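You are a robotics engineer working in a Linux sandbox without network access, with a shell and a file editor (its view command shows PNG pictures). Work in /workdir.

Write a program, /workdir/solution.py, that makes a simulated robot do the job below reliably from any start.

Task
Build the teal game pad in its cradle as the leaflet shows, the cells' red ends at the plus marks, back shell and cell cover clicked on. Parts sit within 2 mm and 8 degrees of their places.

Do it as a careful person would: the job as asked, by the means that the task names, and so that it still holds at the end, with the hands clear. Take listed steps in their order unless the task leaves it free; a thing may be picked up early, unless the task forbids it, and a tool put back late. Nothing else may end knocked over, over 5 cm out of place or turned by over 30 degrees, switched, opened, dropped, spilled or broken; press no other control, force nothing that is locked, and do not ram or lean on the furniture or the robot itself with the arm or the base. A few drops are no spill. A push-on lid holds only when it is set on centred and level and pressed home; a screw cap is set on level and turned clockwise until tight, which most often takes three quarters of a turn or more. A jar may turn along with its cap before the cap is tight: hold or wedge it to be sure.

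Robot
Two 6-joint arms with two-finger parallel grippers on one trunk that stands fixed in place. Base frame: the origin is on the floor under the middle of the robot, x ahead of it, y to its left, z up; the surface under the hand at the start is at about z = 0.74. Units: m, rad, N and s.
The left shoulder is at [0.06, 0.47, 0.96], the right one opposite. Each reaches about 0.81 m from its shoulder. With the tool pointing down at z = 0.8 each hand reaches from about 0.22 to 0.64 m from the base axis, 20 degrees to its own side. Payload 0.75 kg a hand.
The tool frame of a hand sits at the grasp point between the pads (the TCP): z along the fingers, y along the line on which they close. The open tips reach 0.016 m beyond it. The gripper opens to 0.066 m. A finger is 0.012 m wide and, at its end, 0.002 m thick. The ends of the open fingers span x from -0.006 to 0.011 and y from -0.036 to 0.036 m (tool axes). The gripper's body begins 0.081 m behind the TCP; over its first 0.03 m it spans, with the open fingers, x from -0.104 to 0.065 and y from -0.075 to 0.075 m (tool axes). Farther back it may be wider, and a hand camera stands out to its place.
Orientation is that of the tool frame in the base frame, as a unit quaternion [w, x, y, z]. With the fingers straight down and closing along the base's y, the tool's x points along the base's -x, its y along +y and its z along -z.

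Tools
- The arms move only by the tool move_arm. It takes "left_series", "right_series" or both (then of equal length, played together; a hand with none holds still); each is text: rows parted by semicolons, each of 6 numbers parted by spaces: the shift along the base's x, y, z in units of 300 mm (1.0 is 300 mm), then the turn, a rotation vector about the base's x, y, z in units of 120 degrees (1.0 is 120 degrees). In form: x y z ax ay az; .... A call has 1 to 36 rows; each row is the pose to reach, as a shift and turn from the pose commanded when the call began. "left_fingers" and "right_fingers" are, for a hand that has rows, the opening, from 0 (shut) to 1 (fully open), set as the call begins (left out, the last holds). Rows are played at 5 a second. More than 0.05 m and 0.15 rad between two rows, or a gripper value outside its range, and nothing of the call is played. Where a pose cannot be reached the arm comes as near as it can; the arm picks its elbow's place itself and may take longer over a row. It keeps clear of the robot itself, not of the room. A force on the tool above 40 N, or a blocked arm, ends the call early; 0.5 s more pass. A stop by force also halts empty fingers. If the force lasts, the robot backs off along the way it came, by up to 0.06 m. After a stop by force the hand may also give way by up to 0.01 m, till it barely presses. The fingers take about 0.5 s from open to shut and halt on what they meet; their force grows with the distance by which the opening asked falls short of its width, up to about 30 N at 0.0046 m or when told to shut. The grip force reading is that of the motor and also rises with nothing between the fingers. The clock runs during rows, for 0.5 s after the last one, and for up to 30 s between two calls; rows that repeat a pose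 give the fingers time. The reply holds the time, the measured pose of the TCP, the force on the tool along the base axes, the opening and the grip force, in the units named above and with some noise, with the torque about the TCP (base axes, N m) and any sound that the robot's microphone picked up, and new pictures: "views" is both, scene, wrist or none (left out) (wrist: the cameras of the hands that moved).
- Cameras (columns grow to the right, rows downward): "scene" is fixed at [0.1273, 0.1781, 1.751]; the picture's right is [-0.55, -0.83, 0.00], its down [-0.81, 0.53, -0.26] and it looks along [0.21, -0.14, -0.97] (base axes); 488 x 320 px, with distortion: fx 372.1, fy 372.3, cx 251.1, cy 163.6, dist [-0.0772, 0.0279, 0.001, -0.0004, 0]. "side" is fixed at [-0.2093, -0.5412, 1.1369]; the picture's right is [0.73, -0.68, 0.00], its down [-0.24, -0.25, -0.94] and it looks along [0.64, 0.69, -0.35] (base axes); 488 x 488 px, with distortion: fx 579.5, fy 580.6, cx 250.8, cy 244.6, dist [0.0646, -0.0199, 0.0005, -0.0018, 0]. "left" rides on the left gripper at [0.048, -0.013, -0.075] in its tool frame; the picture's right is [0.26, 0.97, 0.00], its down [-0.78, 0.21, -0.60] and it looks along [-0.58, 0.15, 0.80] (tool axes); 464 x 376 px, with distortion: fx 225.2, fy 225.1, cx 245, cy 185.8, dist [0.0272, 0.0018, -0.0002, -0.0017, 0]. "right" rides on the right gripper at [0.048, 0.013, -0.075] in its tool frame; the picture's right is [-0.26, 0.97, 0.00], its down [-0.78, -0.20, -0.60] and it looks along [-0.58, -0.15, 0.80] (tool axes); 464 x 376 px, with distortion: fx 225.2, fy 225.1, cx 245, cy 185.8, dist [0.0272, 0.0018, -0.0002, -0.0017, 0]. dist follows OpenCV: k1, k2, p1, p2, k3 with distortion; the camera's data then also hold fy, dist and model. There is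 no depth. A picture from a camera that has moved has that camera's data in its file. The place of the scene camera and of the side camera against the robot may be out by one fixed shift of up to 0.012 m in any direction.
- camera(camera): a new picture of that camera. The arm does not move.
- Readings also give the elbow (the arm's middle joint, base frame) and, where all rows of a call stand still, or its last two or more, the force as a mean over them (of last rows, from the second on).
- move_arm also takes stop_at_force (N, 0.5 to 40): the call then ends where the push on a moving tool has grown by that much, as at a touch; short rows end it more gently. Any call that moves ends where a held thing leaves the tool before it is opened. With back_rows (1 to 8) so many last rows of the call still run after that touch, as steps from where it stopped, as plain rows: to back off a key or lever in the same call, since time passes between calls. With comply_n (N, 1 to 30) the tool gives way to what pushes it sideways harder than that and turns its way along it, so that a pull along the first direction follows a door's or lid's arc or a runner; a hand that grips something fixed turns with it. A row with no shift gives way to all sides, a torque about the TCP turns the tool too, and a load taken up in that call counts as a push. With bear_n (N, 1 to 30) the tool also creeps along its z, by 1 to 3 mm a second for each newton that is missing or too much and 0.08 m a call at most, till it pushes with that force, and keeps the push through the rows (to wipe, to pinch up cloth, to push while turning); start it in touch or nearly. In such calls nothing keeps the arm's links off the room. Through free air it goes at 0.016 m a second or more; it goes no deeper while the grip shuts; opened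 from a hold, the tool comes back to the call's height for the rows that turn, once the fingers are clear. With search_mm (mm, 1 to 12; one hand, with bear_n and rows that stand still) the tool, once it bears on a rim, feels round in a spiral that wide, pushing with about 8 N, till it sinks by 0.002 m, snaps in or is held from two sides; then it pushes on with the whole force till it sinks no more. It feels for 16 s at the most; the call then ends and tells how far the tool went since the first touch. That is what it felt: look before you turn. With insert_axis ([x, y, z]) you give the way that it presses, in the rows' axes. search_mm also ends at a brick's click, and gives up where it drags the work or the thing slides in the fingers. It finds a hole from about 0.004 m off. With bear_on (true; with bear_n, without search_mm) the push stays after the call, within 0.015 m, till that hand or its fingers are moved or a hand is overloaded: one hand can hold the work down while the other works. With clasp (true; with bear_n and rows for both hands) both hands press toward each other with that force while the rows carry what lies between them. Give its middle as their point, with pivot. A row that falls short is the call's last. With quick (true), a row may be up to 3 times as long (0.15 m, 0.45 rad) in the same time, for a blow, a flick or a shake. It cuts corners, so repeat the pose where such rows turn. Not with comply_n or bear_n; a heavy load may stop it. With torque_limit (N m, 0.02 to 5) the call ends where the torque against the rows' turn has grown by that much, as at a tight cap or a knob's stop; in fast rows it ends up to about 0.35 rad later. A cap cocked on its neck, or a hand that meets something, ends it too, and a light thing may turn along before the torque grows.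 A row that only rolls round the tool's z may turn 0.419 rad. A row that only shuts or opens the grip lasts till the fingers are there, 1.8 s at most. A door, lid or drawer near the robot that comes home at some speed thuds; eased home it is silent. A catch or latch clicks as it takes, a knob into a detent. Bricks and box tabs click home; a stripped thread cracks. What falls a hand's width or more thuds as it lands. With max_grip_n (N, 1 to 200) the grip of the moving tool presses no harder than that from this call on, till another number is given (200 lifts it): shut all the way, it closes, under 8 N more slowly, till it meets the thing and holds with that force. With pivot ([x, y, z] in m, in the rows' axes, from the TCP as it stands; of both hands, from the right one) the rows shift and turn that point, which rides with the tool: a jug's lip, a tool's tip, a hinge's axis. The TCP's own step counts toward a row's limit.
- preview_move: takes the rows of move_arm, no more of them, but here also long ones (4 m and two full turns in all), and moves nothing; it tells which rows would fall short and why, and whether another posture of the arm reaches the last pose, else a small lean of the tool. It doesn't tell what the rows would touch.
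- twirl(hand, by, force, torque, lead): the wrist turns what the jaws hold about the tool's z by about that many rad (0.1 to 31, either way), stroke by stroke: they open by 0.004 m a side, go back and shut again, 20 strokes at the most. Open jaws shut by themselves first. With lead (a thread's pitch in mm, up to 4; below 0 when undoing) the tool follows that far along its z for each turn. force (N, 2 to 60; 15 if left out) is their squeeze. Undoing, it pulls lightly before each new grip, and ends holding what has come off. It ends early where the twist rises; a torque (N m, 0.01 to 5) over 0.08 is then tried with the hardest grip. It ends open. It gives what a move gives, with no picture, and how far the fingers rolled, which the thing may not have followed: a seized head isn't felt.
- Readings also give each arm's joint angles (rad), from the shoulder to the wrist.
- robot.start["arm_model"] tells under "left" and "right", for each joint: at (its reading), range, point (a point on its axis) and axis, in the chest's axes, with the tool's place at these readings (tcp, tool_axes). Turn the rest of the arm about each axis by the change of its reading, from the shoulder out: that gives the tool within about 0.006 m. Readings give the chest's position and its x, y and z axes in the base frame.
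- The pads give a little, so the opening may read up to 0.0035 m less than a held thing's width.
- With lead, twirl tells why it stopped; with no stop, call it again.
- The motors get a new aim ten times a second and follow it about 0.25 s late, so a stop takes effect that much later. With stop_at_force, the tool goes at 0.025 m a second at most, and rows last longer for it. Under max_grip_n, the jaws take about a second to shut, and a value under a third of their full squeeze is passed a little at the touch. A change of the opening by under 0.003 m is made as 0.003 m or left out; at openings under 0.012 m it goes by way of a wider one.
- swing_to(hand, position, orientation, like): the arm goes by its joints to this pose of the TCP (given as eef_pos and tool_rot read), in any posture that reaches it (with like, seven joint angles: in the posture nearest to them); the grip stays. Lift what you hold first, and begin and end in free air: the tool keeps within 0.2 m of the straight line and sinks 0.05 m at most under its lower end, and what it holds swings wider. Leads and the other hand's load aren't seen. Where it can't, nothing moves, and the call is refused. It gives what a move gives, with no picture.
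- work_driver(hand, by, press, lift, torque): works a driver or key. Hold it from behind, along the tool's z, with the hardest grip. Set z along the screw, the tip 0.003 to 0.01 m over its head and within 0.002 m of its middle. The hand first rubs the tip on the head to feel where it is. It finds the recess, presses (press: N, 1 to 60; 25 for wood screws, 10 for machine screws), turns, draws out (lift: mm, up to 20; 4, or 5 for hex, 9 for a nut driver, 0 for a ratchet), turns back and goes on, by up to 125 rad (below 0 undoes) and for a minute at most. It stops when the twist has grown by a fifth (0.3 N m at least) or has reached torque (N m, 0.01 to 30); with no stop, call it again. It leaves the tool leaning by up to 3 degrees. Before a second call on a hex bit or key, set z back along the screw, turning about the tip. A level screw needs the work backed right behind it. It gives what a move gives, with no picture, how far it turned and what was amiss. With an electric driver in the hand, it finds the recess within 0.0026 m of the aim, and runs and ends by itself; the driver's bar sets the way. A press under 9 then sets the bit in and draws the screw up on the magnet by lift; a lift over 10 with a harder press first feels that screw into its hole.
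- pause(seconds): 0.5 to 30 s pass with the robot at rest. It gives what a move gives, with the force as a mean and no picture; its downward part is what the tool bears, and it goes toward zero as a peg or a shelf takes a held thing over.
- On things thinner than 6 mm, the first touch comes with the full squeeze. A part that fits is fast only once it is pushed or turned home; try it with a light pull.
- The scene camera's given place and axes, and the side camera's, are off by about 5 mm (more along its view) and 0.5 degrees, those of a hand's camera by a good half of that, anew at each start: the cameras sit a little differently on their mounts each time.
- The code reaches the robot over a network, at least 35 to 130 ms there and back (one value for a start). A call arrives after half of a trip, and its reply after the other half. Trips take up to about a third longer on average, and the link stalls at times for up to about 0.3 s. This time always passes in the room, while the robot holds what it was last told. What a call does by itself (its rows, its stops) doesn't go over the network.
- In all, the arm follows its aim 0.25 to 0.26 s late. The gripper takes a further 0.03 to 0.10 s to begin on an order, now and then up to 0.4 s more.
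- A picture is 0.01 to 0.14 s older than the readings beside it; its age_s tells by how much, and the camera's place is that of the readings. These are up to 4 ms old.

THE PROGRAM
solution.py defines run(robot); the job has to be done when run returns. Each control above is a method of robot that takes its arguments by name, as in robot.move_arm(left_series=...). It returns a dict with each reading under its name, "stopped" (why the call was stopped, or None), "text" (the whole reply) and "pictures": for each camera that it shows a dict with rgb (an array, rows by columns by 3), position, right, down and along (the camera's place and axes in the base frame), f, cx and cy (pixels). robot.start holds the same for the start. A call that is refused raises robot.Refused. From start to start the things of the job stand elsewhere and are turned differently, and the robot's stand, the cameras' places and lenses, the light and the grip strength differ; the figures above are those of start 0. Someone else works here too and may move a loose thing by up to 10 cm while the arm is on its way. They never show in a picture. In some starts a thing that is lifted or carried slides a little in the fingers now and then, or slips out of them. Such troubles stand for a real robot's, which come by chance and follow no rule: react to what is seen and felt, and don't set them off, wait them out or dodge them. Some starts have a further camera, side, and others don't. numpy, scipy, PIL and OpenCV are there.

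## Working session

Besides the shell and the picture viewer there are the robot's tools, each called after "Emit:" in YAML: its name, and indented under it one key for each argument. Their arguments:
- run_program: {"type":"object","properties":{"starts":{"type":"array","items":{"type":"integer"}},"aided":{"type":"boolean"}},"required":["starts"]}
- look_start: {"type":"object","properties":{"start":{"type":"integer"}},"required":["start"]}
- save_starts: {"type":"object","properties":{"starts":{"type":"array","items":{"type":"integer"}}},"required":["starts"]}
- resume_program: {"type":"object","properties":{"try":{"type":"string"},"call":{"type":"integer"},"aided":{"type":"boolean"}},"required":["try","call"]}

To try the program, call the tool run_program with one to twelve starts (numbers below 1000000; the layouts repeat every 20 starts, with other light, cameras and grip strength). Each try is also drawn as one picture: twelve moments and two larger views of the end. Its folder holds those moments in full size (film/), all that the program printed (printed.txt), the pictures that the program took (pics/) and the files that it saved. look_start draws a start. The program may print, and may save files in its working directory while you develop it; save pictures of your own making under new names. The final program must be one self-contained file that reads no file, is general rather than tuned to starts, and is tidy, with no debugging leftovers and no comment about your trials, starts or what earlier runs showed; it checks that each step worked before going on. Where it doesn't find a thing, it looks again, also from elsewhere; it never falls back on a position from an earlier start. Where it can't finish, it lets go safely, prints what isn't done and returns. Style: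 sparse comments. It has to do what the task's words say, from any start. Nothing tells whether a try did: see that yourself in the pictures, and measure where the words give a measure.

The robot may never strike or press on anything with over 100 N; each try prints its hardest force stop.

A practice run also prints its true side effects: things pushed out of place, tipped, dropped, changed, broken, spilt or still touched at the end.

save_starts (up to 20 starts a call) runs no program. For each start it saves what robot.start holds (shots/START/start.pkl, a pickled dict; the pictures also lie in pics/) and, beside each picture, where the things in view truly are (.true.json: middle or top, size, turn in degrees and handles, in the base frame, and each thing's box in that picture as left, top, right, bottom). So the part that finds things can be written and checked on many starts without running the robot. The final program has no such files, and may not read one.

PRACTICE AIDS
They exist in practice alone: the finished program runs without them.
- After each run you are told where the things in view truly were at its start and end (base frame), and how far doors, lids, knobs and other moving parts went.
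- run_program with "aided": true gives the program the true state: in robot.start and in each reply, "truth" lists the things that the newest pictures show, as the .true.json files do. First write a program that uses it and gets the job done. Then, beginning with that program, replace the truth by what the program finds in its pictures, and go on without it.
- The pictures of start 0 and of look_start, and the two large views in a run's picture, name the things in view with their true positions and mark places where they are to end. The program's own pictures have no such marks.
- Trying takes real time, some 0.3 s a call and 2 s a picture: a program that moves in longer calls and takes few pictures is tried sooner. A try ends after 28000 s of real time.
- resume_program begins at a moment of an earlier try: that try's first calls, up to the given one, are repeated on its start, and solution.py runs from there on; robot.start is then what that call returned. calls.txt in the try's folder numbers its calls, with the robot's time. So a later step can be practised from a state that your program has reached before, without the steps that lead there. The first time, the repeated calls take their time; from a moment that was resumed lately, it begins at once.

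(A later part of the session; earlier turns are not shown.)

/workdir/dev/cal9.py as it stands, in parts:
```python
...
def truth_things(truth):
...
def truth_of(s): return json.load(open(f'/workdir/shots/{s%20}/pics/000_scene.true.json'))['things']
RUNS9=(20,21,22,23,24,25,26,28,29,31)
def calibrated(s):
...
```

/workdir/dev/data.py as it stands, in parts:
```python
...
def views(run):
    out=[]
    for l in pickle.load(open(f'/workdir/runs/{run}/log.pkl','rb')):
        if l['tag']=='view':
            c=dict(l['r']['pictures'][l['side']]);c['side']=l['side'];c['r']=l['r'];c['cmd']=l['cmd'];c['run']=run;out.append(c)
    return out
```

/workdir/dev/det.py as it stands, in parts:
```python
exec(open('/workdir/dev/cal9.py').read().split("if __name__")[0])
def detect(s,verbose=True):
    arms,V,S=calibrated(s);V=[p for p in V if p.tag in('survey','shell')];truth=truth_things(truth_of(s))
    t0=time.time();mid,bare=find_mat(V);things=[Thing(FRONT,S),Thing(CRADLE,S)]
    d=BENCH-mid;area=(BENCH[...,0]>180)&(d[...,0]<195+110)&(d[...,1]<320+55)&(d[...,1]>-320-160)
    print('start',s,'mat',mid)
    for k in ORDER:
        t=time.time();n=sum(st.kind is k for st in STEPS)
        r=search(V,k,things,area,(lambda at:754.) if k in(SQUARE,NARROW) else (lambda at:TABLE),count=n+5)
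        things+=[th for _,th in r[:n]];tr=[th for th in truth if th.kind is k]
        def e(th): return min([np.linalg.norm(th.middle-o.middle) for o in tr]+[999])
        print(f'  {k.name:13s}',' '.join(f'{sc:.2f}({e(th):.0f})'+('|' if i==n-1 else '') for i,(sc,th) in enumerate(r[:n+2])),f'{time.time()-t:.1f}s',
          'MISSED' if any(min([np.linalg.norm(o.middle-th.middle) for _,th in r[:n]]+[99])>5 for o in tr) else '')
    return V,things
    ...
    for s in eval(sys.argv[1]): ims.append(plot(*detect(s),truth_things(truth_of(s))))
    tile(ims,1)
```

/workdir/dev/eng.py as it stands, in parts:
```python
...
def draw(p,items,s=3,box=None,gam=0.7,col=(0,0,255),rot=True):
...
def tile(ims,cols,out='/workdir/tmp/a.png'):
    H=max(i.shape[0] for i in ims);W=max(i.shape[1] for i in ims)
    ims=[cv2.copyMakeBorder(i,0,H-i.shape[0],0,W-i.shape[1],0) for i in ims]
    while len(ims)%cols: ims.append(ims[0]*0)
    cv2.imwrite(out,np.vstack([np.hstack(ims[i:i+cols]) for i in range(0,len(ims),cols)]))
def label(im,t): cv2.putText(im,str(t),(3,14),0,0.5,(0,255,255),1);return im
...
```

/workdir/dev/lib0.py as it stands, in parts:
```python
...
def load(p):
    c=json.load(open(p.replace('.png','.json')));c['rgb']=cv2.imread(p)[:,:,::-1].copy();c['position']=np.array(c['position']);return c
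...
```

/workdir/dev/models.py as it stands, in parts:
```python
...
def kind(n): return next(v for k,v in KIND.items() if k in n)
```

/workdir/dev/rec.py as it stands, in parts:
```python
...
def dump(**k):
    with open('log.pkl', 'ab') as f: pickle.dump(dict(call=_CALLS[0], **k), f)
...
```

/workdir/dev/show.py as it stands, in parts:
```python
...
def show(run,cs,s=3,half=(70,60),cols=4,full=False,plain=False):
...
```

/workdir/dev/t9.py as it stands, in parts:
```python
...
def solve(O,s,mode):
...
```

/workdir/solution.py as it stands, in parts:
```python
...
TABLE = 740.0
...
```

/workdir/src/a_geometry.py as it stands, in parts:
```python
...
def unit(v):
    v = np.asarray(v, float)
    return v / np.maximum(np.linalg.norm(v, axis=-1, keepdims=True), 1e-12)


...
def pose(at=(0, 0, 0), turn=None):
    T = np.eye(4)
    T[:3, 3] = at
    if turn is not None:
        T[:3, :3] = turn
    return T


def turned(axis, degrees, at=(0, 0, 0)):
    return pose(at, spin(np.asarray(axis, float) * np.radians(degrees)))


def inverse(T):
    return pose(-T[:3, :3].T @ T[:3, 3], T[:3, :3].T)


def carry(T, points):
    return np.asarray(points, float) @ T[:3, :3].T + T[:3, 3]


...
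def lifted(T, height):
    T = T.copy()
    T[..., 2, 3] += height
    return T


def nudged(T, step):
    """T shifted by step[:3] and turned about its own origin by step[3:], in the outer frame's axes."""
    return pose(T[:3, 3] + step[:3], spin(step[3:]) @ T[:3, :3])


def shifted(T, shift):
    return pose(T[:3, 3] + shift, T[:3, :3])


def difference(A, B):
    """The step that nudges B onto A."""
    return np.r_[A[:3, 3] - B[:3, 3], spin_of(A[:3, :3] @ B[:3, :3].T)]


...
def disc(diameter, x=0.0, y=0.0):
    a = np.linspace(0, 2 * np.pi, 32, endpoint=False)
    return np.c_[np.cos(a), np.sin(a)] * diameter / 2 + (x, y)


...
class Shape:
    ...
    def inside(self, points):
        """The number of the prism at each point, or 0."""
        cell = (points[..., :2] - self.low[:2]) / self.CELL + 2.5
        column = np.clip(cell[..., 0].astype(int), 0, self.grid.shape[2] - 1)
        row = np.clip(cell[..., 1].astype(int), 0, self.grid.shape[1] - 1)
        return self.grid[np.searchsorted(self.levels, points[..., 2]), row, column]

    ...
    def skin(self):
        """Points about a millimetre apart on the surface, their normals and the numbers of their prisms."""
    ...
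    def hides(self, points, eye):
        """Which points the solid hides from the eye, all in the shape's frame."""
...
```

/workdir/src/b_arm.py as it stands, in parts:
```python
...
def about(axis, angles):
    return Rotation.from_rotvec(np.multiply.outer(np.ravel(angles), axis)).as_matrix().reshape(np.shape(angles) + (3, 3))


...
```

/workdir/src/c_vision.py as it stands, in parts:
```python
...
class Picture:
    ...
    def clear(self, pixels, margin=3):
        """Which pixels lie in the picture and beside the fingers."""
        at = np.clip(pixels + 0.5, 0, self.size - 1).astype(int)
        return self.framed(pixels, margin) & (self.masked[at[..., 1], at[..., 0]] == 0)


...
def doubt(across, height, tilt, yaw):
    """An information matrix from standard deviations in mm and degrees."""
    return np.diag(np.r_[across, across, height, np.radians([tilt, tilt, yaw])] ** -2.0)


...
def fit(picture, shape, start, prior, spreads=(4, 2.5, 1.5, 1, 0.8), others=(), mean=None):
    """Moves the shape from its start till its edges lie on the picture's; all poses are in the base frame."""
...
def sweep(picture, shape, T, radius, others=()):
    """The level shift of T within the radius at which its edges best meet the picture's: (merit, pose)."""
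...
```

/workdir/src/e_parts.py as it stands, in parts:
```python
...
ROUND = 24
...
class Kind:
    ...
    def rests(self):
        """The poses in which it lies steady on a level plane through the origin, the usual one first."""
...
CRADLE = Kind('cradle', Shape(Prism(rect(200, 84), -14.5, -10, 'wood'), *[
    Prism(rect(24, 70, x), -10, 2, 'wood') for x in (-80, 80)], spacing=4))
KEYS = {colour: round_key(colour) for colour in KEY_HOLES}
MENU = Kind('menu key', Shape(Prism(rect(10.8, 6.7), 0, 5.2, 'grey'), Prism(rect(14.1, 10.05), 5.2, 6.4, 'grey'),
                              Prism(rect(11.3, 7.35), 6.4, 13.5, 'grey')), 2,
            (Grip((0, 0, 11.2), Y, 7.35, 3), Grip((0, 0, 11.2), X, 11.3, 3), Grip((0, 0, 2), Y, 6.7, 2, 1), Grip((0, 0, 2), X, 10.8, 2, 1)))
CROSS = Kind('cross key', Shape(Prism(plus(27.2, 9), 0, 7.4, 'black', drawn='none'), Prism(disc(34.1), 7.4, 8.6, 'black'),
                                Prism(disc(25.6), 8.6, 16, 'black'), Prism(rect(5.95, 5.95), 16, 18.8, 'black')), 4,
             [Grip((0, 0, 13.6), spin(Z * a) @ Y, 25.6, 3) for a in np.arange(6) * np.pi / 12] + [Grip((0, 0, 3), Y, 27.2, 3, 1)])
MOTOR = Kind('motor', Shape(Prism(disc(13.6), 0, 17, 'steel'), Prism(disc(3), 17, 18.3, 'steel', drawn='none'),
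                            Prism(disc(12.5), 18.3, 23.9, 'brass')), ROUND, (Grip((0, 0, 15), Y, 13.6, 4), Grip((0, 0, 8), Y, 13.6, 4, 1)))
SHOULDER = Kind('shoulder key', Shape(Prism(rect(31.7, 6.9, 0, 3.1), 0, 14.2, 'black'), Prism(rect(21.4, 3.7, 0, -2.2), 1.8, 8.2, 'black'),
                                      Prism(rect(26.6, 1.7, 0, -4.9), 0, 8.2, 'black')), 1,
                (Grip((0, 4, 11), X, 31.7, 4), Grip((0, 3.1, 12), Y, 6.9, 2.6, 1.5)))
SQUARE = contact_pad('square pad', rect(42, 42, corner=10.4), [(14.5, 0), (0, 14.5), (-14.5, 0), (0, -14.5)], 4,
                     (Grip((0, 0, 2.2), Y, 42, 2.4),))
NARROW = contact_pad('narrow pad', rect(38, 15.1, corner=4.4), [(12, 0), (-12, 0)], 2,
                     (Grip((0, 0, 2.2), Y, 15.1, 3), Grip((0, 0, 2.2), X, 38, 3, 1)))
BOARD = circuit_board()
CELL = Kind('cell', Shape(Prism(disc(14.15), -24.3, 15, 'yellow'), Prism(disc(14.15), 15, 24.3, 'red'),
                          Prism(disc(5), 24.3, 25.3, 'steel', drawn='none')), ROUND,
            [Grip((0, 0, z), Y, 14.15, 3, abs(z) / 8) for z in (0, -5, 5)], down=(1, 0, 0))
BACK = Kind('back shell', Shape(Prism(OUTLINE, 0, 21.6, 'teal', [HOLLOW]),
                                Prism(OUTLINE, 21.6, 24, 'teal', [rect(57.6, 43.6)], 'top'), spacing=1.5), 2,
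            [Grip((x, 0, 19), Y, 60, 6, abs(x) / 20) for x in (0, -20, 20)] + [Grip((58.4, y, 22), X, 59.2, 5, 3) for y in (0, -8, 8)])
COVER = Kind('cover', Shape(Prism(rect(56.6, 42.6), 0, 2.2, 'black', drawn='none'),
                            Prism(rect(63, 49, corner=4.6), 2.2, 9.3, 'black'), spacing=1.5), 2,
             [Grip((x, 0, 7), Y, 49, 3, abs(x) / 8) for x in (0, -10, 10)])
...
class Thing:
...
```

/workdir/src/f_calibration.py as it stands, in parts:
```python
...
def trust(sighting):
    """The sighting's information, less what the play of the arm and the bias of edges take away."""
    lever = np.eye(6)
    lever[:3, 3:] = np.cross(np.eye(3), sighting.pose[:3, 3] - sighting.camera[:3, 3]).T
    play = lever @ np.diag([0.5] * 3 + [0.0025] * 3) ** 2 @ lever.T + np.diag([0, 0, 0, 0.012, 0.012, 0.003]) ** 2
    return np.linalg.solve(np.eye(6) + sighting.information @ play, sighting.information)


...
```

View /workdir/tmp/a.png

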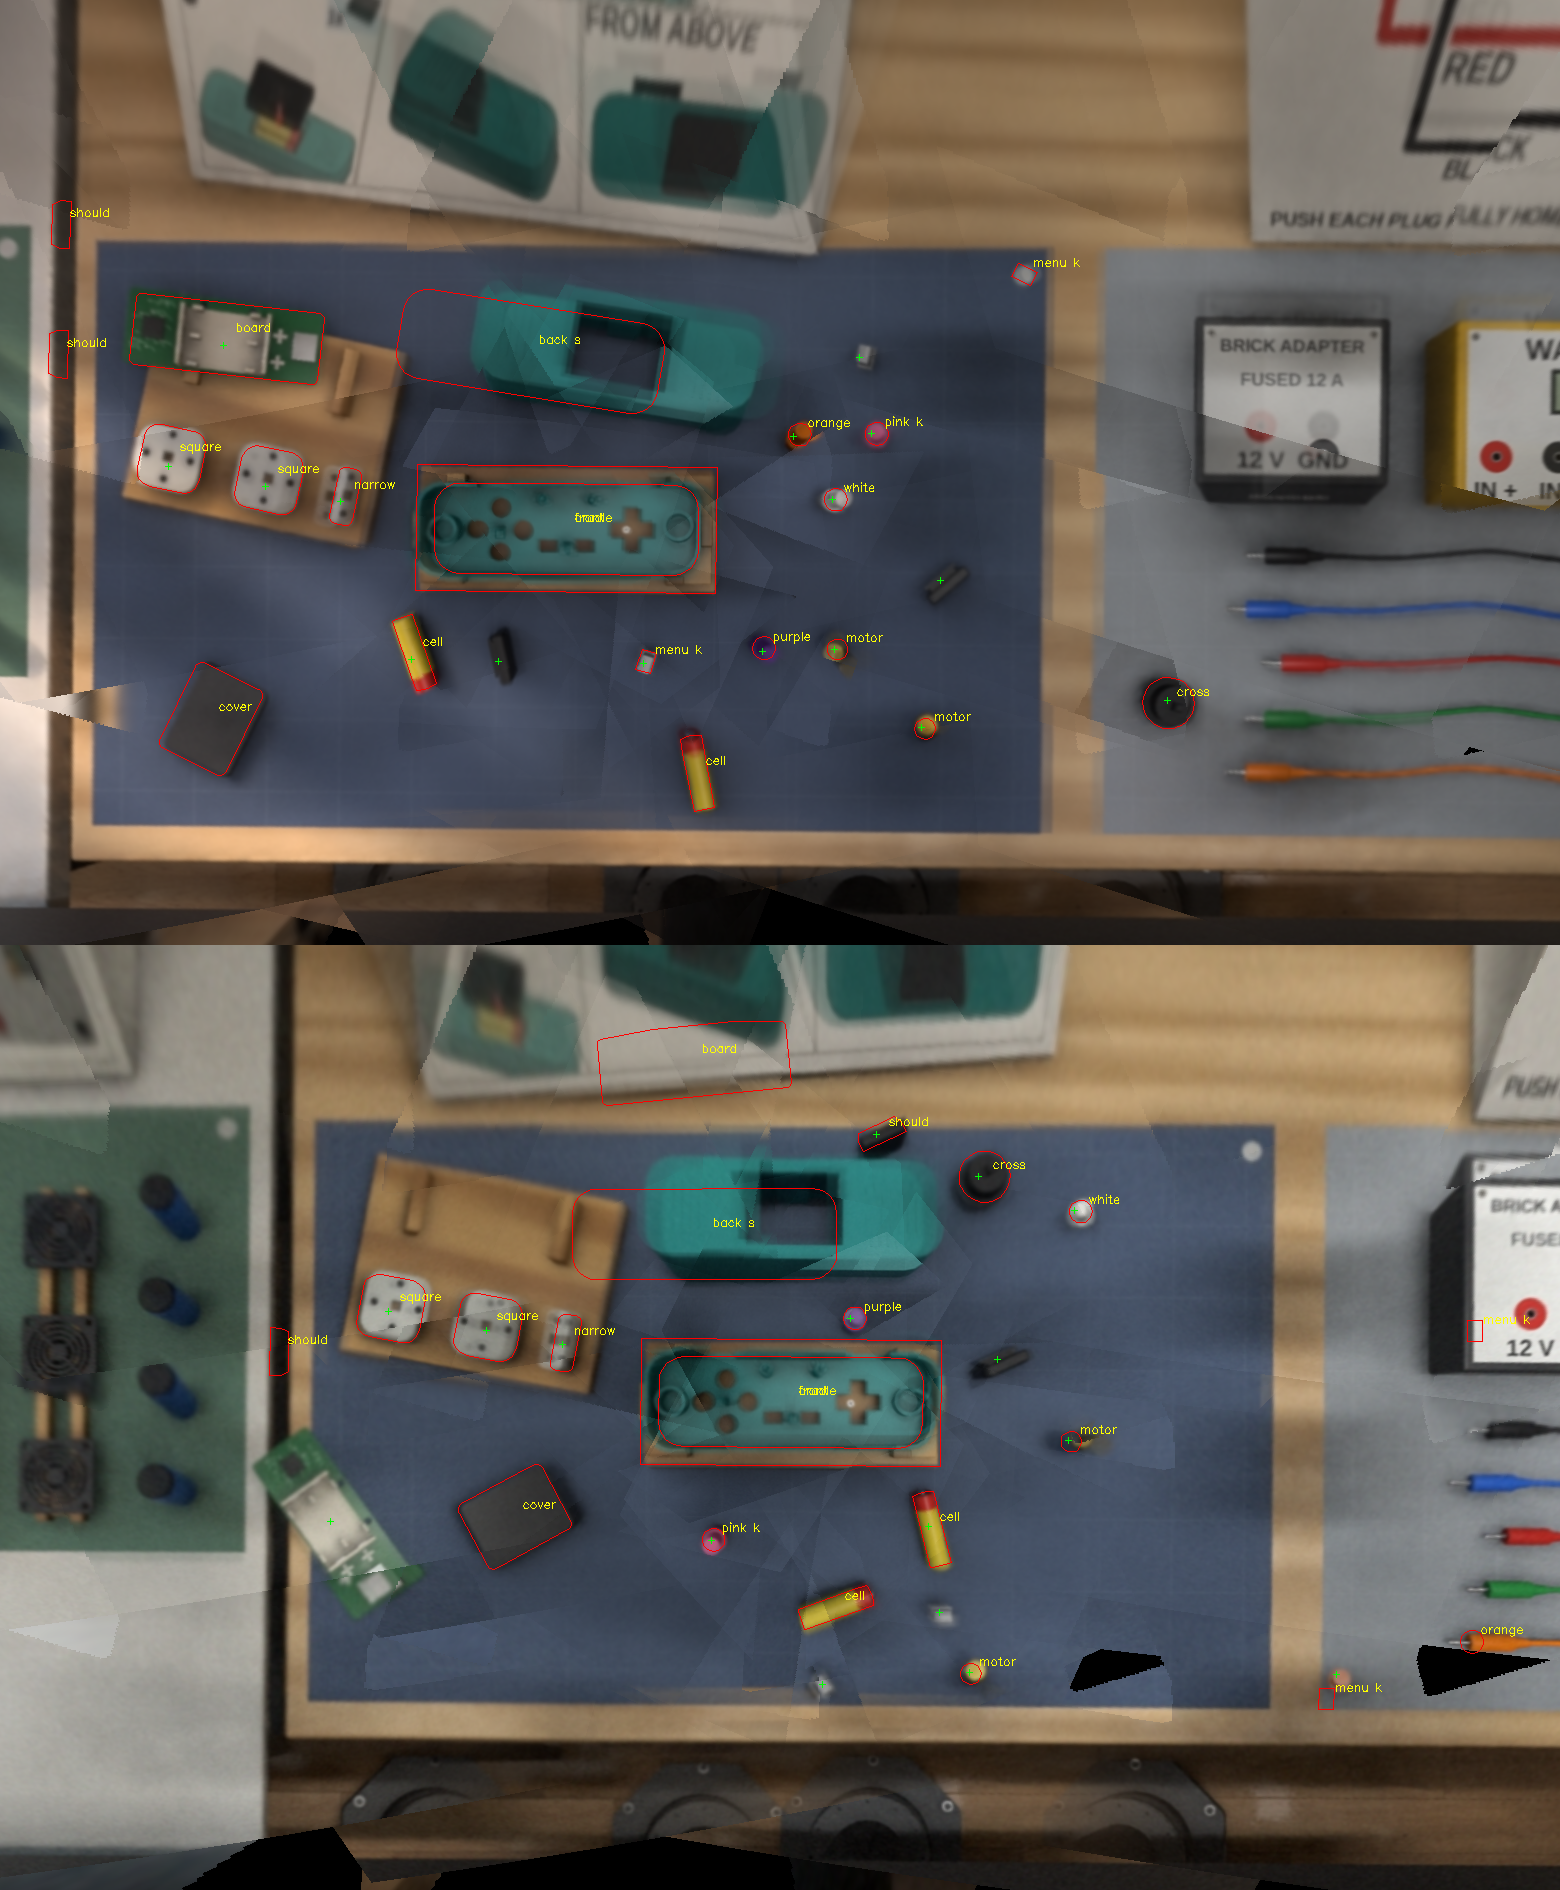

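```bash
cd /workdir; cat > src/h_search.py <<'E'


# ---------------------------------------------------------------- search

# Ranges of hue, saturation and value.
COLOURS = {'orange': (19, 33, 0.68, 1, 0.35, 1), 'purple': (258, 290, 0.25, 1, 0.25, 1), 'pink': (-33, -10, 0.3, 0.7, 0.4, 1),
           'white': (0, 360, 0, 0.15, 0.55, 1), 'grey': (0, 360, 0, 0.13, 0.3, 0.62), 'black': (0, 360, 0, 0.2, 0, 0.24),
           'brass': (37, 50, 0.5, 1, 0.2, 1), 'yellow': (39, 53, 0.55, 1, 0.35, 1), 'red': (-8, 12, 0.5, 1, 0.25, 1),
           'green': (95, 154, 0.2, 1, 0.15, 0.5), 'holder': (0, 360, 0, 0.26, 0.42, 1), 'pad': (0, 360, 0, 0.18, 0.43, 1),
           'teal': (163, 184, 0.34, 1, 0.2, 1), 'mat': (208, 235, 0.17, 0.5, 0.22, 0.55)}
PITCH = 2.0
BENCH = np.stack(np.meshgrid(np.arange(150, 850, PITCH), np.arange(-580, 540, PITCH), indexing='ij'), -1)


def likeness(hsv, colour):
    h0, h1, s0, s1, v0, v1 = COLOURS[colour]
    hue, saturation, value = np.moveaxis(hsv, -1, 0)
    misses = ((abs((hue - (h0 + h1) / 2 + 180) % 360 - 180) - (h1 - h0) / 2) / 4,
              np.maximum(s0 - saturation, saturation - s1) / (0.04 + 0.015 / (value + 0.02)),
              np.maximum(v0 - value, value - v1) / (0.02 + 0.08 * value))
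    return np.exp(-0.5 * sum(np.maximum(miss, 0) ** 2 for miss in misses))


def bench_cells(points):
    at = np.clip(np.round((points[..., :2] - BENCH[0, 0]) / PITCH), 0, np.array(BENCH.shape[:2]) - 1).astype(int)
    return at[..., 0], at[..., 1]


def mosaic(views, colour, height):
    """For each cell of the bench, how well the views agree that the colour lies there at this height."""
    size = BENCH.shape[1::-1]
    coarse = cv2.resize(BENCH, (size[0] // 5, size[1] // 5))
    coarse = np.dstack([coarse, np.full(coarse.shape[:2], height)])
    total, weights = np.zeros(BENCH.shape[:2]), np.full(BENCH.shape[:2], 1e-3)
    for view in views:
        way = view.pose[:3, 3] - coarse
        weight = unit(way)[..., 2] ** 6 * 200 ** 2 / (way ** 2).sum(-1) * (way @ view.pose[:3, 2] < -30)
        pixels = cv2.resize(view.pixels(coarse).astype(np.float32), size)
        weight = cv2.resize(weight, size)
        used = weight > 0.002
        used[used] = view.clear(pixels[used])
        total[used] += weight[used] * likeness(view.colours(pixels)[used], colour)
        weights[used] += weight[used]
    return (total / weights).astype(np.float32)


def peaks(response, count, apart):
    """The cells of the highest peaks."""
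    top = (response == cv2.dilate(response, np.ones((2 * int(apart / PITCH) + 1,) * 2))) & (response > 0.25 * max(response.max(), 0.1))
    return np.argwhere(top)[np.argsort(-response[top])[:count]]


def plan_view(shape, T):
    """For each colour that the shape shows from above: its cells, its height and the cells round about."""
    points, colours = carry(T, shape.skin[0]), np.array([p.colour for p in shape.prisms])[shape.skin[2] - 1]
    half = int(np.linalg.norm(points[:, :2], axis=1).max() / PITCH) + 6
    top = np.full((2 * half + 1,) * 2, -1)
    order = np.argsort(points[:, 2])
    top[tuple(np.round(points[order, :2] / PITCH).astype(int).T + half)] = order
    near = cv2.dilate((top >= 0).astype(np.uint8), cv2.getStructuringElement(cv2.MORPH_ELLIPSE, (9, 9))) > 0
    return {name: (own, points[top[own], 2].mean(), near & ~own)
            for name in COLOURS if (own := (top >= 0) & (colours[top] == name)).sum() > 0.12 * (top >= 0).sum()}


def screens(things, thing):
    """The shapes and poses of the other things that may hide this one."""
    return [(other.kind.shape, other.pose) for other in things if other is not thing and other.kind is not CRADLE
            and np.linalg.norm(other.middle - thing.middle) < other.kind.shape.radius + thing.kind.shape.radius + 25]


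def paint(picture, shape, T, others=()):
    """How well the picture has the shape's colours where the shape would show."""
    points, normals, numbers = (a[::len(a) // 500 + 1] for a in shape.skin)
    eye = carry(inverse(T), picture.pose[:3, 3])
    weight = np.maximum((normals * unit(eye - points)).sum(1), 0) * (0.25 + np.maximum(normals @ T[2, :3], 0) ** 2)
    pixels = picture.pixels(carry(T, points))
    weight *= picture.clear(pixels) & ~shape.hides(points + 0.7 * normals, eye)
    for other, U in others:
        weight *= ~other.hides(carry(inverse(U) @ T, points), carry(inverse(U), picture.pose[:3, 3]))
    hsv, names = picture.colours(pixels), np.array([p.colour for p in shape.prisms])[numbers - 1]
    shares = [(np.sqrt(weight[own].sum()), np.average(likeness(hsv[own], name), weights=weight[own]))
              for name in COLOURS if weight[own := names == name].sum() > 2]
    return np.average([share for _, share in shares], weights=[size for size, _ in shares]) if shares else 0.0


def ranked(views, middle, radius, others):
    """The views that show the spot, the best first."""
    points = middle + np.c_[disc(1.4 * radius)[::4], np.zeros(8)]

    def worth(view):
        eye = view.pose[:3, 3]
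        shown = view.clear(view.pixels(points)) & ((points - eye) @ view.pose[:3, 2] > 30)
        for other, U in others:
            shown &= ~other.hides(carry(inverse(U), points), carry(inverse(U), eye))
        return shown.mean() ** 2 * (eye - middle)[2] ** 0.5 / np.linalg.norm(eye - middle) ** 1.5

    worths = np.array([worth(view) for view in views])
    return [views[k] for k in np.argsort(-worths) if worths[k] > 0.3 * worths.max()]


def looseness(kind, T, across, height, tilt, yaw):
    """A prior for a fit that keeps a round part from rolling about its own axis."""
    prior = doubt(across, height, tilt, yaw)
    prior[3:, 3:] += (kind.turns == ROUND) * 1e5 * np.outer(T[:3, 2], T[:3, 2])
    return prior


def examine(views, kind, guess, others, height=1.5, tilt=0.7):
    """Fits a guess in several views: (how well they bear it out, the pose that they agree on)."""
    loose, T, information = looseness(kind, guess, 6, height, tilt, 10), guess, np.zeros((6, 6))
    for view in views:
        start = sweep(view, kind.shape, T, 3, others)[1]
        seen = fit(view, kind.shape, start, loose, (3, 2, 1.5, 1), others, T)
        weight = trust(seen) * seen.support ** 2
        information += weight
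        T = nudged(T, np.linalg.solve(information + 0.1 * loose, weight @ difference(seen.pose, T)))
    tight, scores = looseness(kind, T, 0.5, 0.5, 0.3, 1.5), []
    for view in views:
        seen = fit(view, kind.shape, T, tight, (1.5, 1), others)
        scores.append(seen.support * np.sqrt(paint(view, kind.shape, seen.pose, others)))
    return np.mean(sorted(scores)[len(scores) // 4:]) * min(1, 0.6 + 0.2 * len(scores)), T


def overlap(thing, other):
    points, normals, _ = (a[::7] for a in thing.kind.shape.skin)
    return (other.kind.shape.inside(carry(inverse(other.pose) @ thing.pose, points - 0.6 * normals)) > 0).mean() > 0.15


def likely_spots(views, kind, rests, area, level, count):
    """Where the bench has the colours of the part: for each spot the poses that could lie there."""
    shape, images, poses, responses = kind.shape, {}, [], []
    for rest in rests:
        for yaw in np.arange(0, 360 / (kind.turns if abs(rest[2, 2]) > 0.999 else 1), np.clip(300 / shape.radius, 6, 20)):
            poses.append(turned(Z, yaw) @ rest)
            matches = [np.zeros(area.shape, np.float32)]
            for name, (own, height, beside) in plan_view(shape, poses[-1]).items():
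                if name not in images:
                    images[name] = mosaic(views, name, level + 0.7 * height)
                matches.append(cv2.filter2D(images[name], -1, own / own.sum() - beside / beside.sum()))
            responses.append(np.clip(255 * area * sum(matches) / max(len(matches) - 1, 1), 0, 255).astype(np.uint8))
    responses, spots = np.array(responses), []
    for row, column in peaks(responses.max(0) / 255, count, 0.8 * shape.radius):
        there = responses[:, max(row - 1, 0):row + 2, max(column - 1, 0):column + 2].max((1, 2))
        spots.append([shifted(poses[k], np.r_[BENCH[row, column], level]) for k in np.flatnonzero(there > 0.8 * there.max())])
    return spots


def leanings(T):
    """Poses in which a flat thing at T may lean on something."""
    for axis, degrees in ((X, 0), (X, 11), (X, -11), (X, 24), (X, -24), (Y, 9), (Y, -9)):
        yield lifted(T @ turned(axis, degrees), (24 if axis is X else 60) * abs(np.sin(np.radians(degrees))))


def search(views, kind, things, area, level=TABLE, anyhow=False, count=6):
    """The likeliest places of a kind of part within an area of the bench: (score, thing), the best first."""
    shape, found = kind.shape, []
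    for guesses in likely_spots(views, kind, kind.rests if anyhow else kind.rests[:1], area, level, count):
        thing = Thing(kind, guesses[0])
        others = screens(things, thing)
        good = ranked(views, thing.middle, shape.radius, others)[:4]
        if not good:
            continue
        if kind is BOARD:
            guesses = [U for T in guesses for U in leanings(T)]
        swept = sorted((sweep(good[0], shape, T, 4 + shape.radius / 8, others) for T in guesses), key=lambda item: -item[0])
        for _, T in swept[:min(4, 1 + len(swept) // 5)]:
            score, T = examine(good, kind, T, others, *((8, 8) if kind is BOARD else (4, 3) if anyhow else (1.5, 0.7)))
            found.append((score, Thing(kind, T)))
            if score < 0.15:
                break
    distinct = []
    for score, thing in sorted(found, key=lambda item: -item[0]):
        if not any(overlap(thing, other) for other in things + [other for _, other in distinct]):
            distinct.append((score, thing))
    return distinct


def find_mat(views):
    """The middle of the blue mat and a map of where it lies bare."""
    bare = mosaic(views, 'mat', TABLE)
    response = cv2.blur(bare, tuple(int(side / PITCH) | 1 for side in MAT[::-1]), borderType=cv2.BORDER_CONSTANT)
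    return BENCH[np.unravel_index(response.argmax(), response.shape)], bare


MAT = np.array([390.0, 640.0])
ORDER = [BACK, SQUARE, NARROW, BOARD, COVER, CELL, CROSS, SHOULDER, MOTOR, *KEYS.values(), MENU]
E
python - <<'E'
s=open('/workdir/dev/det.py').read()
s=s.replace("(lambda at:754.) if k in(SQUARE,NARROW) else (lambda at:TABLE)","754. if k in(SQUARE,NARROW) else TABLE").replace(">5 for o in tr",">9 for o in tr")
s=s.replace("r=search(V,k,things,area,","""free=area.copy()
        for th in things: free[bench_cells(carry(th.pose,th.kind.shape.skin[0]))]=0
        r=search(V,k,things,free,""")
open('/workdir/dev/det.py','w').write(s)
E
python dev/det.py "[20,21]"
```

```text
start 20 mat [424. 140.]
  back shell    0.48(999)| 0.08(999) 0.04(999) 1.6s 
  square pad    0.75(6) 0.60(5)| 0.31(93) 0.19(130) 1.6s 
  narrow pad    0.48(4)| 0.33(232) 0.19(245) 0.7s 
  board         0.67(5)| 0.11(300) 0.08(674) 4.9s 
  cover         0.86(999)| 0.56(999) 0.37(999) 1.2s 
  cell          0.82(205) 0.74(5)| 0.13(583) 1.6s 
  cross key     0.54(2)| 0.18(721) 0.13(439) 1.1s 
  shoulder key  0.34(389) 0.33(364)| 0.21(395) 0.17(420) 1.3s MISSED
  motor         0.70(3) 0.62(3)| 0.06(512) 0.5s 
  pink key      0.72(4)| 0.6s 
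  orange key    0.78(4)| 0.45(381) 0.6s 
  purple key    0.59(2)| 0.6s 
  white key     0.32(339)| 0.20(527) 0.14(528) 0.9s MISSED
  menu key      0.54(3) 0.48(97)| 0.46(123) 0.44(4) 1.2s MISSED
start 21 mat [470.  -8.]
  back shell    0.54(999)| 0.24(999) 0.22(999) 2.1s 
  square pad    0.79(4) 0.77(4)| 0.30(407) 0.28(142) 1.6s 
  narrow pad    0.59(3)| 0.35(409) 0.33(203) 0.8s 
  board         0.55(4)| 0.25(91) 0.24(90) 6.2s 
  cover         0.42(999)| 0.36(999) 0.24(999) 1.1s 
  cell          0.80(3) 0.80(82)| 0.12(392) 0.11(386) 1.4s 
  cross key     0.70(5)| 0.28(315) 0.22(335) 1.1s 
  shoulder key  0.75(4) 0.61(4)| 0.45(350) 0.22(479) 1.4s 
  motor         0.72(2) 0.72(3)| 0.21(452) 0.18(466) 0.7s 
  pink key      0.70(2)| 0.3s 
  orange key    0.25(96)| 0.23(113) 0.15(588) 0.5s MISSED
  purple key    0.62(3)| 0.3s 
  white key     0.74(5)| 0.25(125) 0.24(579) 0.6s 
  menu key      0.68(3) 0.52(2)| 0.44(372) 0.14(347) 0.9s 
```

```bash
cd /workdir; cat > dev/t35.py <<'E'
exec(open('/workdir/dev/det.py').read().split("if __name__")[0]) if 0 else None
exec(open('/workdir/dev/cal9.py').read().split("if __name__")[0])
ims=[]
for s,k in ((20,SHOULDER),(20,KEYS['white']),(20,MENU),(21,COVER)):
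    arms,V,S=calibrated(s);V=[p for p in V if p.tag in('survey','shell')]
    th=[t for t in truth_things(truth_of(s)) if t.kind is k] or [Thing(k,pose((390,180,740)))]
    for t in th:
        for p in ranked(V,t.middle,k.shape.radius,[])[:3]:
            u=p.pixels(t.middle);ims.append(label(draw(p,[],4,np.r_[u-30,u+30],gam=1),p.colours(u[None])[0].round(2)))
    if k is not MENU: ims.append(cv2.resize(cv2.cvtColor((255*mosaic(V,k.shape.prisms[0].colour,748)).astype(np.uint8)[::-1,::-1],cv2.COLOR_GRAY2BGR),(384,240)))
tile([cv2.resize(i,(240,240)) if i.shape[1]>300 and 0 else i for i in ims],5)
E
python dev/t35.py
```

```text
(no output)
```

View /workdir/tmp/a.png

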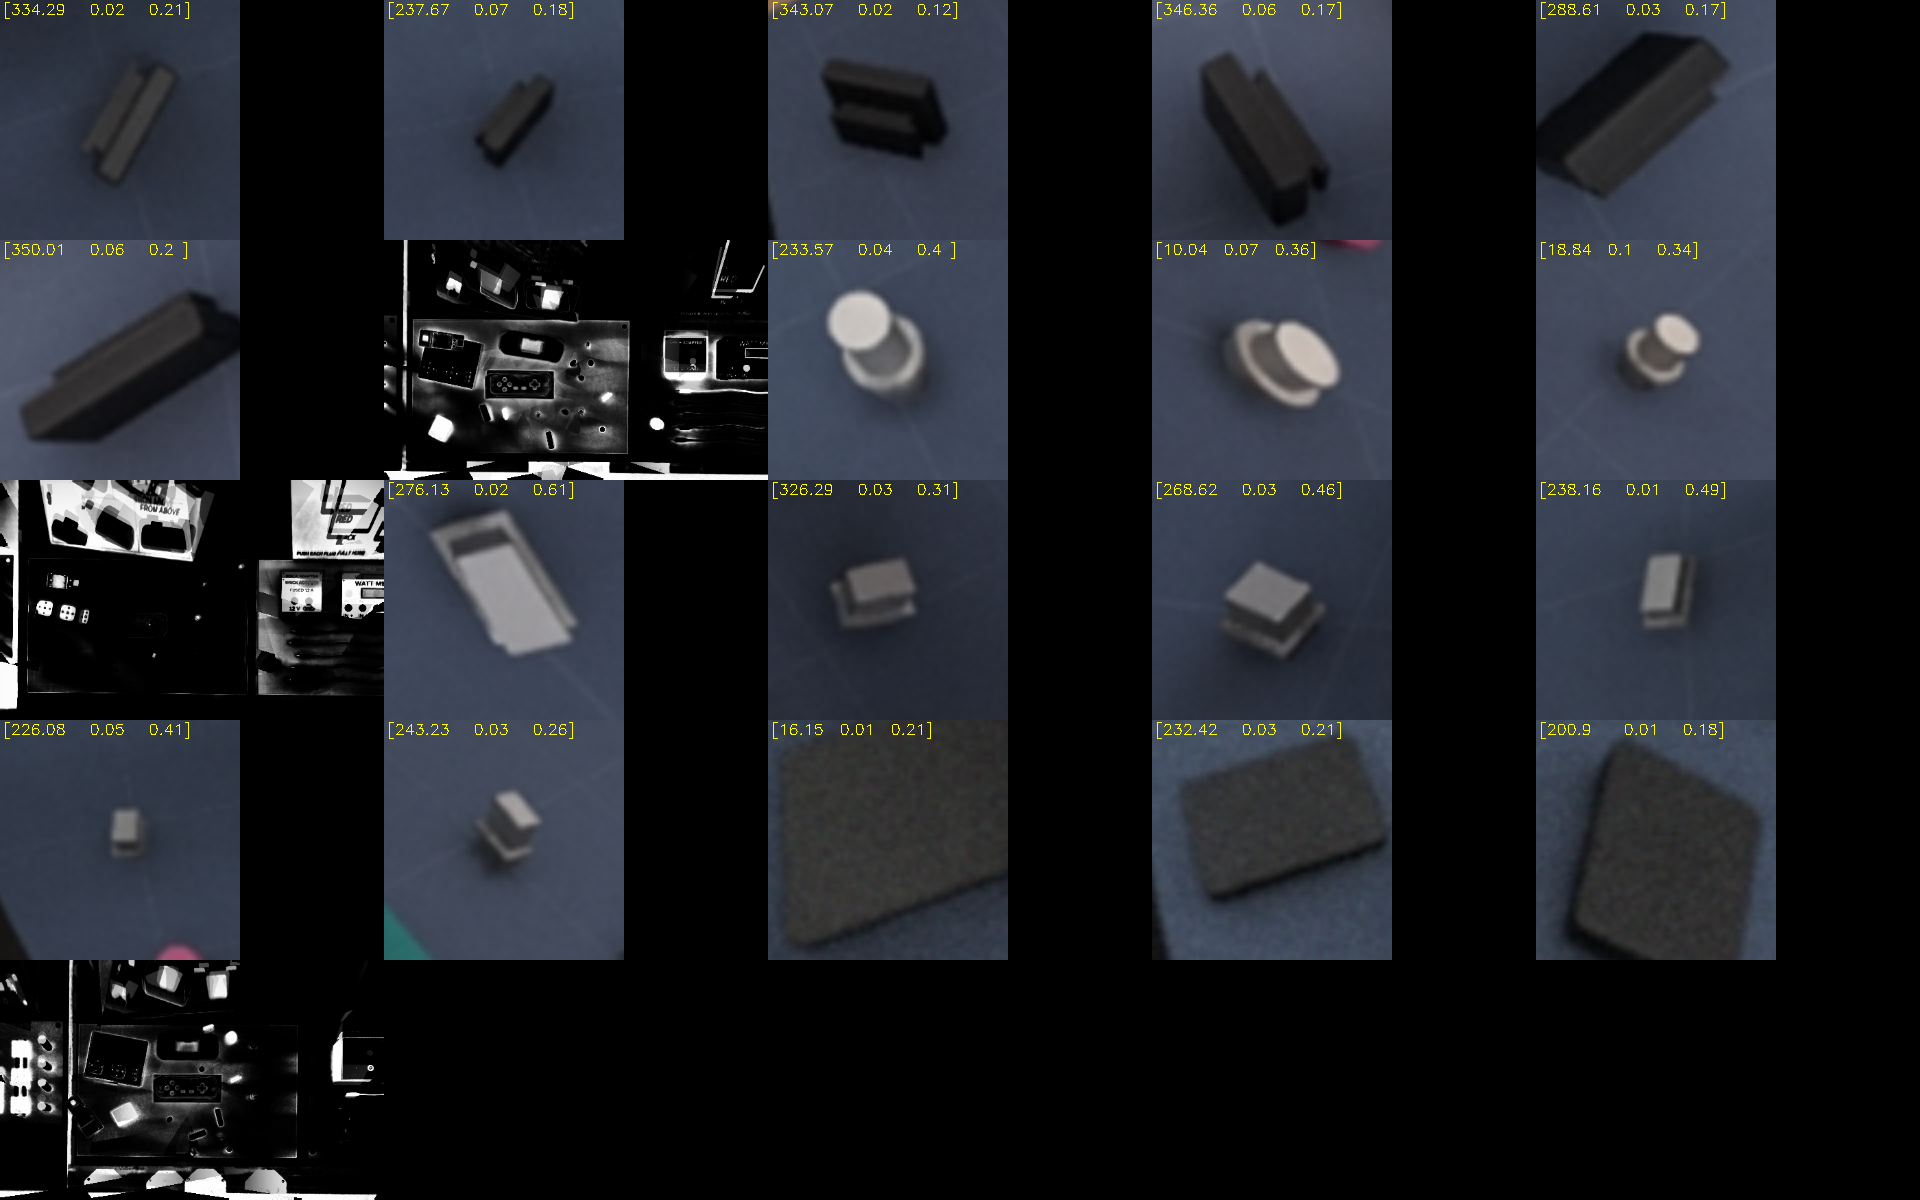

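```bash
cd /workdir; python - <<'E'
s=open('/workdir/src/h_search.py').read()
s=s.replace("'white': (0, 360, 0, 0.15, 0.55, 1)","'white': (0, 360, 0, 0.14, 0.5, 1)").replace("'black': (0, 360, 0, 0.2, 0, 0.24)","'black': (0, 360, 0, 0.11, 0, 0.25)")
s=s.replace("(0.04 + 0.015 / (value + 0.02))","(0.035 + 0.007 / (value + 0.01))").replace("level + 0.7 * height","level + 0.9 * height")
open('/workdir/src/h_search.py','w').write(s)
s=open('/workdir/dev/det.py').read()
s=s.replace("count=n+5","count=4 if k.shape.radius>60 else 12")
s=s.replace("        print(f'  {k.name","        ok=not any(min([np.linalg.norm(o.middle-th.middle) for _,th in r[:n]]+[99])>9 for o in tr) and len(r)>=n and r[n-1][0]>.5 and (len(r)==n or r[n][0]<r[n-1][0]-.15)\n        if not ok: print(f'  {k.name")
open('/workdir/dev/det.py','w').write(s)
E
(python dev/det.py "[20,21,22,23,24]" > tmp/o1 & python dev/det.py "[25,26,28,29,31]" > tmp/o2; wait); cat tmp/o1 tmp/o2
```

```text
start 20 mat [424. 140.]
  back shell    0.48(999)| 0.08(999) 0.04(999) 1.8s 
  narrow pad    0.47(4)| 0.32(232) 0.26(245) 1.1s 
  menu key      0.54(3) 0.45(123)| 0.44(4) 0.35(281) 1.7s MISSED
start 21 mat [470.  -8.]
  shoulder key  0.66(4) 0.58(4)| 0.46(349) 0.35(306) 1.5s 
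  orange key    0.25(96)| 0.2s MISSED
  menu key      0.68(3) 0.52(2)| 0.37(372) 0.30(409) 1.2s 
start 22 mat [470.  44.]
  square pad    0.62(2) 0.44(2)| 0.43(126) 0.32(708) 2.4s 
  narrow pad    0.46(3)| 0.31(248) 0.29(229) 1.2s 
  board         0.68(2)| 0.61(3) 0.19(215) 4.2s 
  white key     0.35(5)| 0.31(324) 0.26(719) 0.9s 
start 23 mat [476. -48.]
  cross key     0.67(12)| 0.21(208) 0.21(121) 1.6s MISSED
  shoulder key  0.69(11) 0.60(284)| 0.39(7) 0.30(184) 1.5s MISSED
  motor         0.79(10) 0.76(10)| 0.23(239) 0.15(343) 1.0s MISSED
  pink key      0.65(10)| 0.3s MISSED
  purple key    0.60(12)| 0.4s MISSED
  white key     0.42(765)| 0.33(231) 0.23(751) 0.8s MISSED
  menu key      0.71(9) 0.64(10)| 0.37(424) 0.34(520) 1.2s MISSED
start 24 mat [472. -12.]
  board         0.62(10)| 0.13(314) 0.10(141) 3.4s MISSED
  cross key     0.61(10)| 0.28(85) 0.24(172) 2.0s MISSED
  shoulder key  0.65(11) 0.54(9)| 0.34(190) 0.33(167) 1.8s MISSED
  orange key    0.81(9)| 0.26(396) 0.3s MISSED
  purple key    0.60(10)| 0.3s MISSED
  white key     0.76(10)| 0.52(238) 0.40(299) 0.9s MISSED
  menu key      0.36(390) 0.26(428)| 0.26(422) 0.21(345) 1.4s MISSED
start 25 mat [470.  -8.]
  shoulder key  0.56(3) 0.48(4)| 0.43(184) 0.28(176) 2.1s 
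  white key     0.58(4)| 0.51(131) 0.46(76) 1.2s 
  menu key      0.64(3) 0.46(49)| 0.44(3) 0.27(451) 1.5s MISSED
start 26 mat [374.  -4.]
  square pad    0.57(4) 0.45(3)| 0.30(688) 0.20(407) 1.4s 
  narrow pad    0.48(4)| 0.30(335) 0.27(360) 1.1s 
  cover         0.35(999)| 0.31(999) 0.25(999) 2.1s 
  menu key      0.58(4) 0.43(327)| 0.31(161) 0.26(613) 1.2s MISSED
start 28 mat [430. -60.]
  square pad    0.72(9) 0.62(10)| 0.38(123) 0.21(714) 2.4s MISSED
  narrow pad    0.52(10)| 0.39(268) 0.33(405) 1.2s MISSED
  board         0.70(10)| 0.14(558) 0.13(556) 4.1s MISSED
  cover         0.65(999)| 0.50(999) 0.37(999) 1.8s 
  cell          0.75(9) 0.72(243)| 0.12(550) 1.4s MISSED
  cross key     0.44(9)| 0.23(286) 0.17(610) 1.3s MISSED
  shoulder key  0.76(11) 0.66(8)| 0.43(366) 0.34(216) 1.2s MISSED
  orange key    0.40(180)| 0.32(7) 0.3s MISSED
  menu key      0.56(8) 0.52(8)| 0.50(220) 0.39(229) 1.6s 
start 29 mat [426.  96.]
  square pad    0.76(3) 0.48(2)| 0.28(52) 0.27(287) 2.7s 
  shoulder key  0.70(4) 0.58(7)| 0.49(219) 0.43(261) 1.8s 
  menu key      0.56(8) 0.51(6)| 0.39(265) 0.33(594) 1.3s 
start 31 mat [426.  38.]
  square pad    0.72(12) 0.50(11)| 0.32(93) 0.25(526) 2.4s MISSED
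  narrow pad    0.70(10)| 0.30(207) 0.24(187) 1.1s MISSED
  board         0.67(10)| 0.14(145) 0.14(141) 3.2s MISSED
  shoulder key  0.61(5) 0.59(8)| 0.52(153) 0.52(181) 1.7s 
  motor         0.71(5) 0.65(12)| 0.18(179) 0.15(134) 0.8s MISSED
  menu key      0.64(9) 0.60(5)| 0.47(640) 0.28(578) 1.8s MISSED
```

```bash
cd /workdir; python - <<'E'
s=open('/workdir/dev/det.py').read()
s=s.replace("        things+=[th for _,th in r[:n]];","        ALL.extend((s,k.name,sc,th.pose,i<n) for i,(sc,th) in enumerate(r) if sc>.25)\n        things+=[th for _,th in r[:n]];")
s=s.replace("def detect(","ALL=[]\ndef detect(").replace("    tile(ims,1)\n","    tile(ims[:2],1);pickle.dump(ALL,open(f'/workdir/tmp/all{s}.pkl','wb'))\n").replace(">9 for o in tr",">14 for o in tr")
open('/workdir/dev/det.py','w').write(s)
E
(python dev/det.py "[20,21,22,23,24]" > tmp/o1 & python dev/det.py "[25,26,28,29,31]" > tmp/o2; wait)
cat > dev/t36.py <<'E'
exec(open('/workdir/dev/cal9.py').read().split("if __name__")[0])
K={k.name:k for k in ORDER};A=sum((pickle.load(open(f'/workdir/tmp/all{s}.pkl','rb')) for s in(24,31)),[]);F=[];T_=[]
for s in RUNS9:
    arms,V,S=calibrated(s);V=[p for p in V if p.tag in('survey','shell')];tr=truth_things(truth_of(s))
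    for s_,kn,sc,T,sel in A:
        if s_!=s: continue
        k=K[kn];th=Thing(k,T);true=sel if k in(BACK,COVER,CELL) else any(o.kind is k and np.linalg.norm(o.middle-th.middle)<14 for o in tr)
        if (true and sc<.47) or (not true and sc>.43):
            p=ranked(V,th.middle,k.shape.radius,[])[0];u=p.pixels(th.middle);h=(k.shape.radius*1.3+8)*225/np.linalg.norm(p.pose[:3,3]-th.middle)
            im=draw(p,[(k.shape,inverse(p.pose)@T)],95/h,np.r_[u-h,u+h],gam=.8)
            (T_ if true else F).append(label(cv2.resize(im,(190,190)),f'{"T" if true else "F"} {s} {kn[:6]} {sc:.2f}'))
tile(F+T_,9)
E
python dev/t36.py
```

```text
(no output)
```

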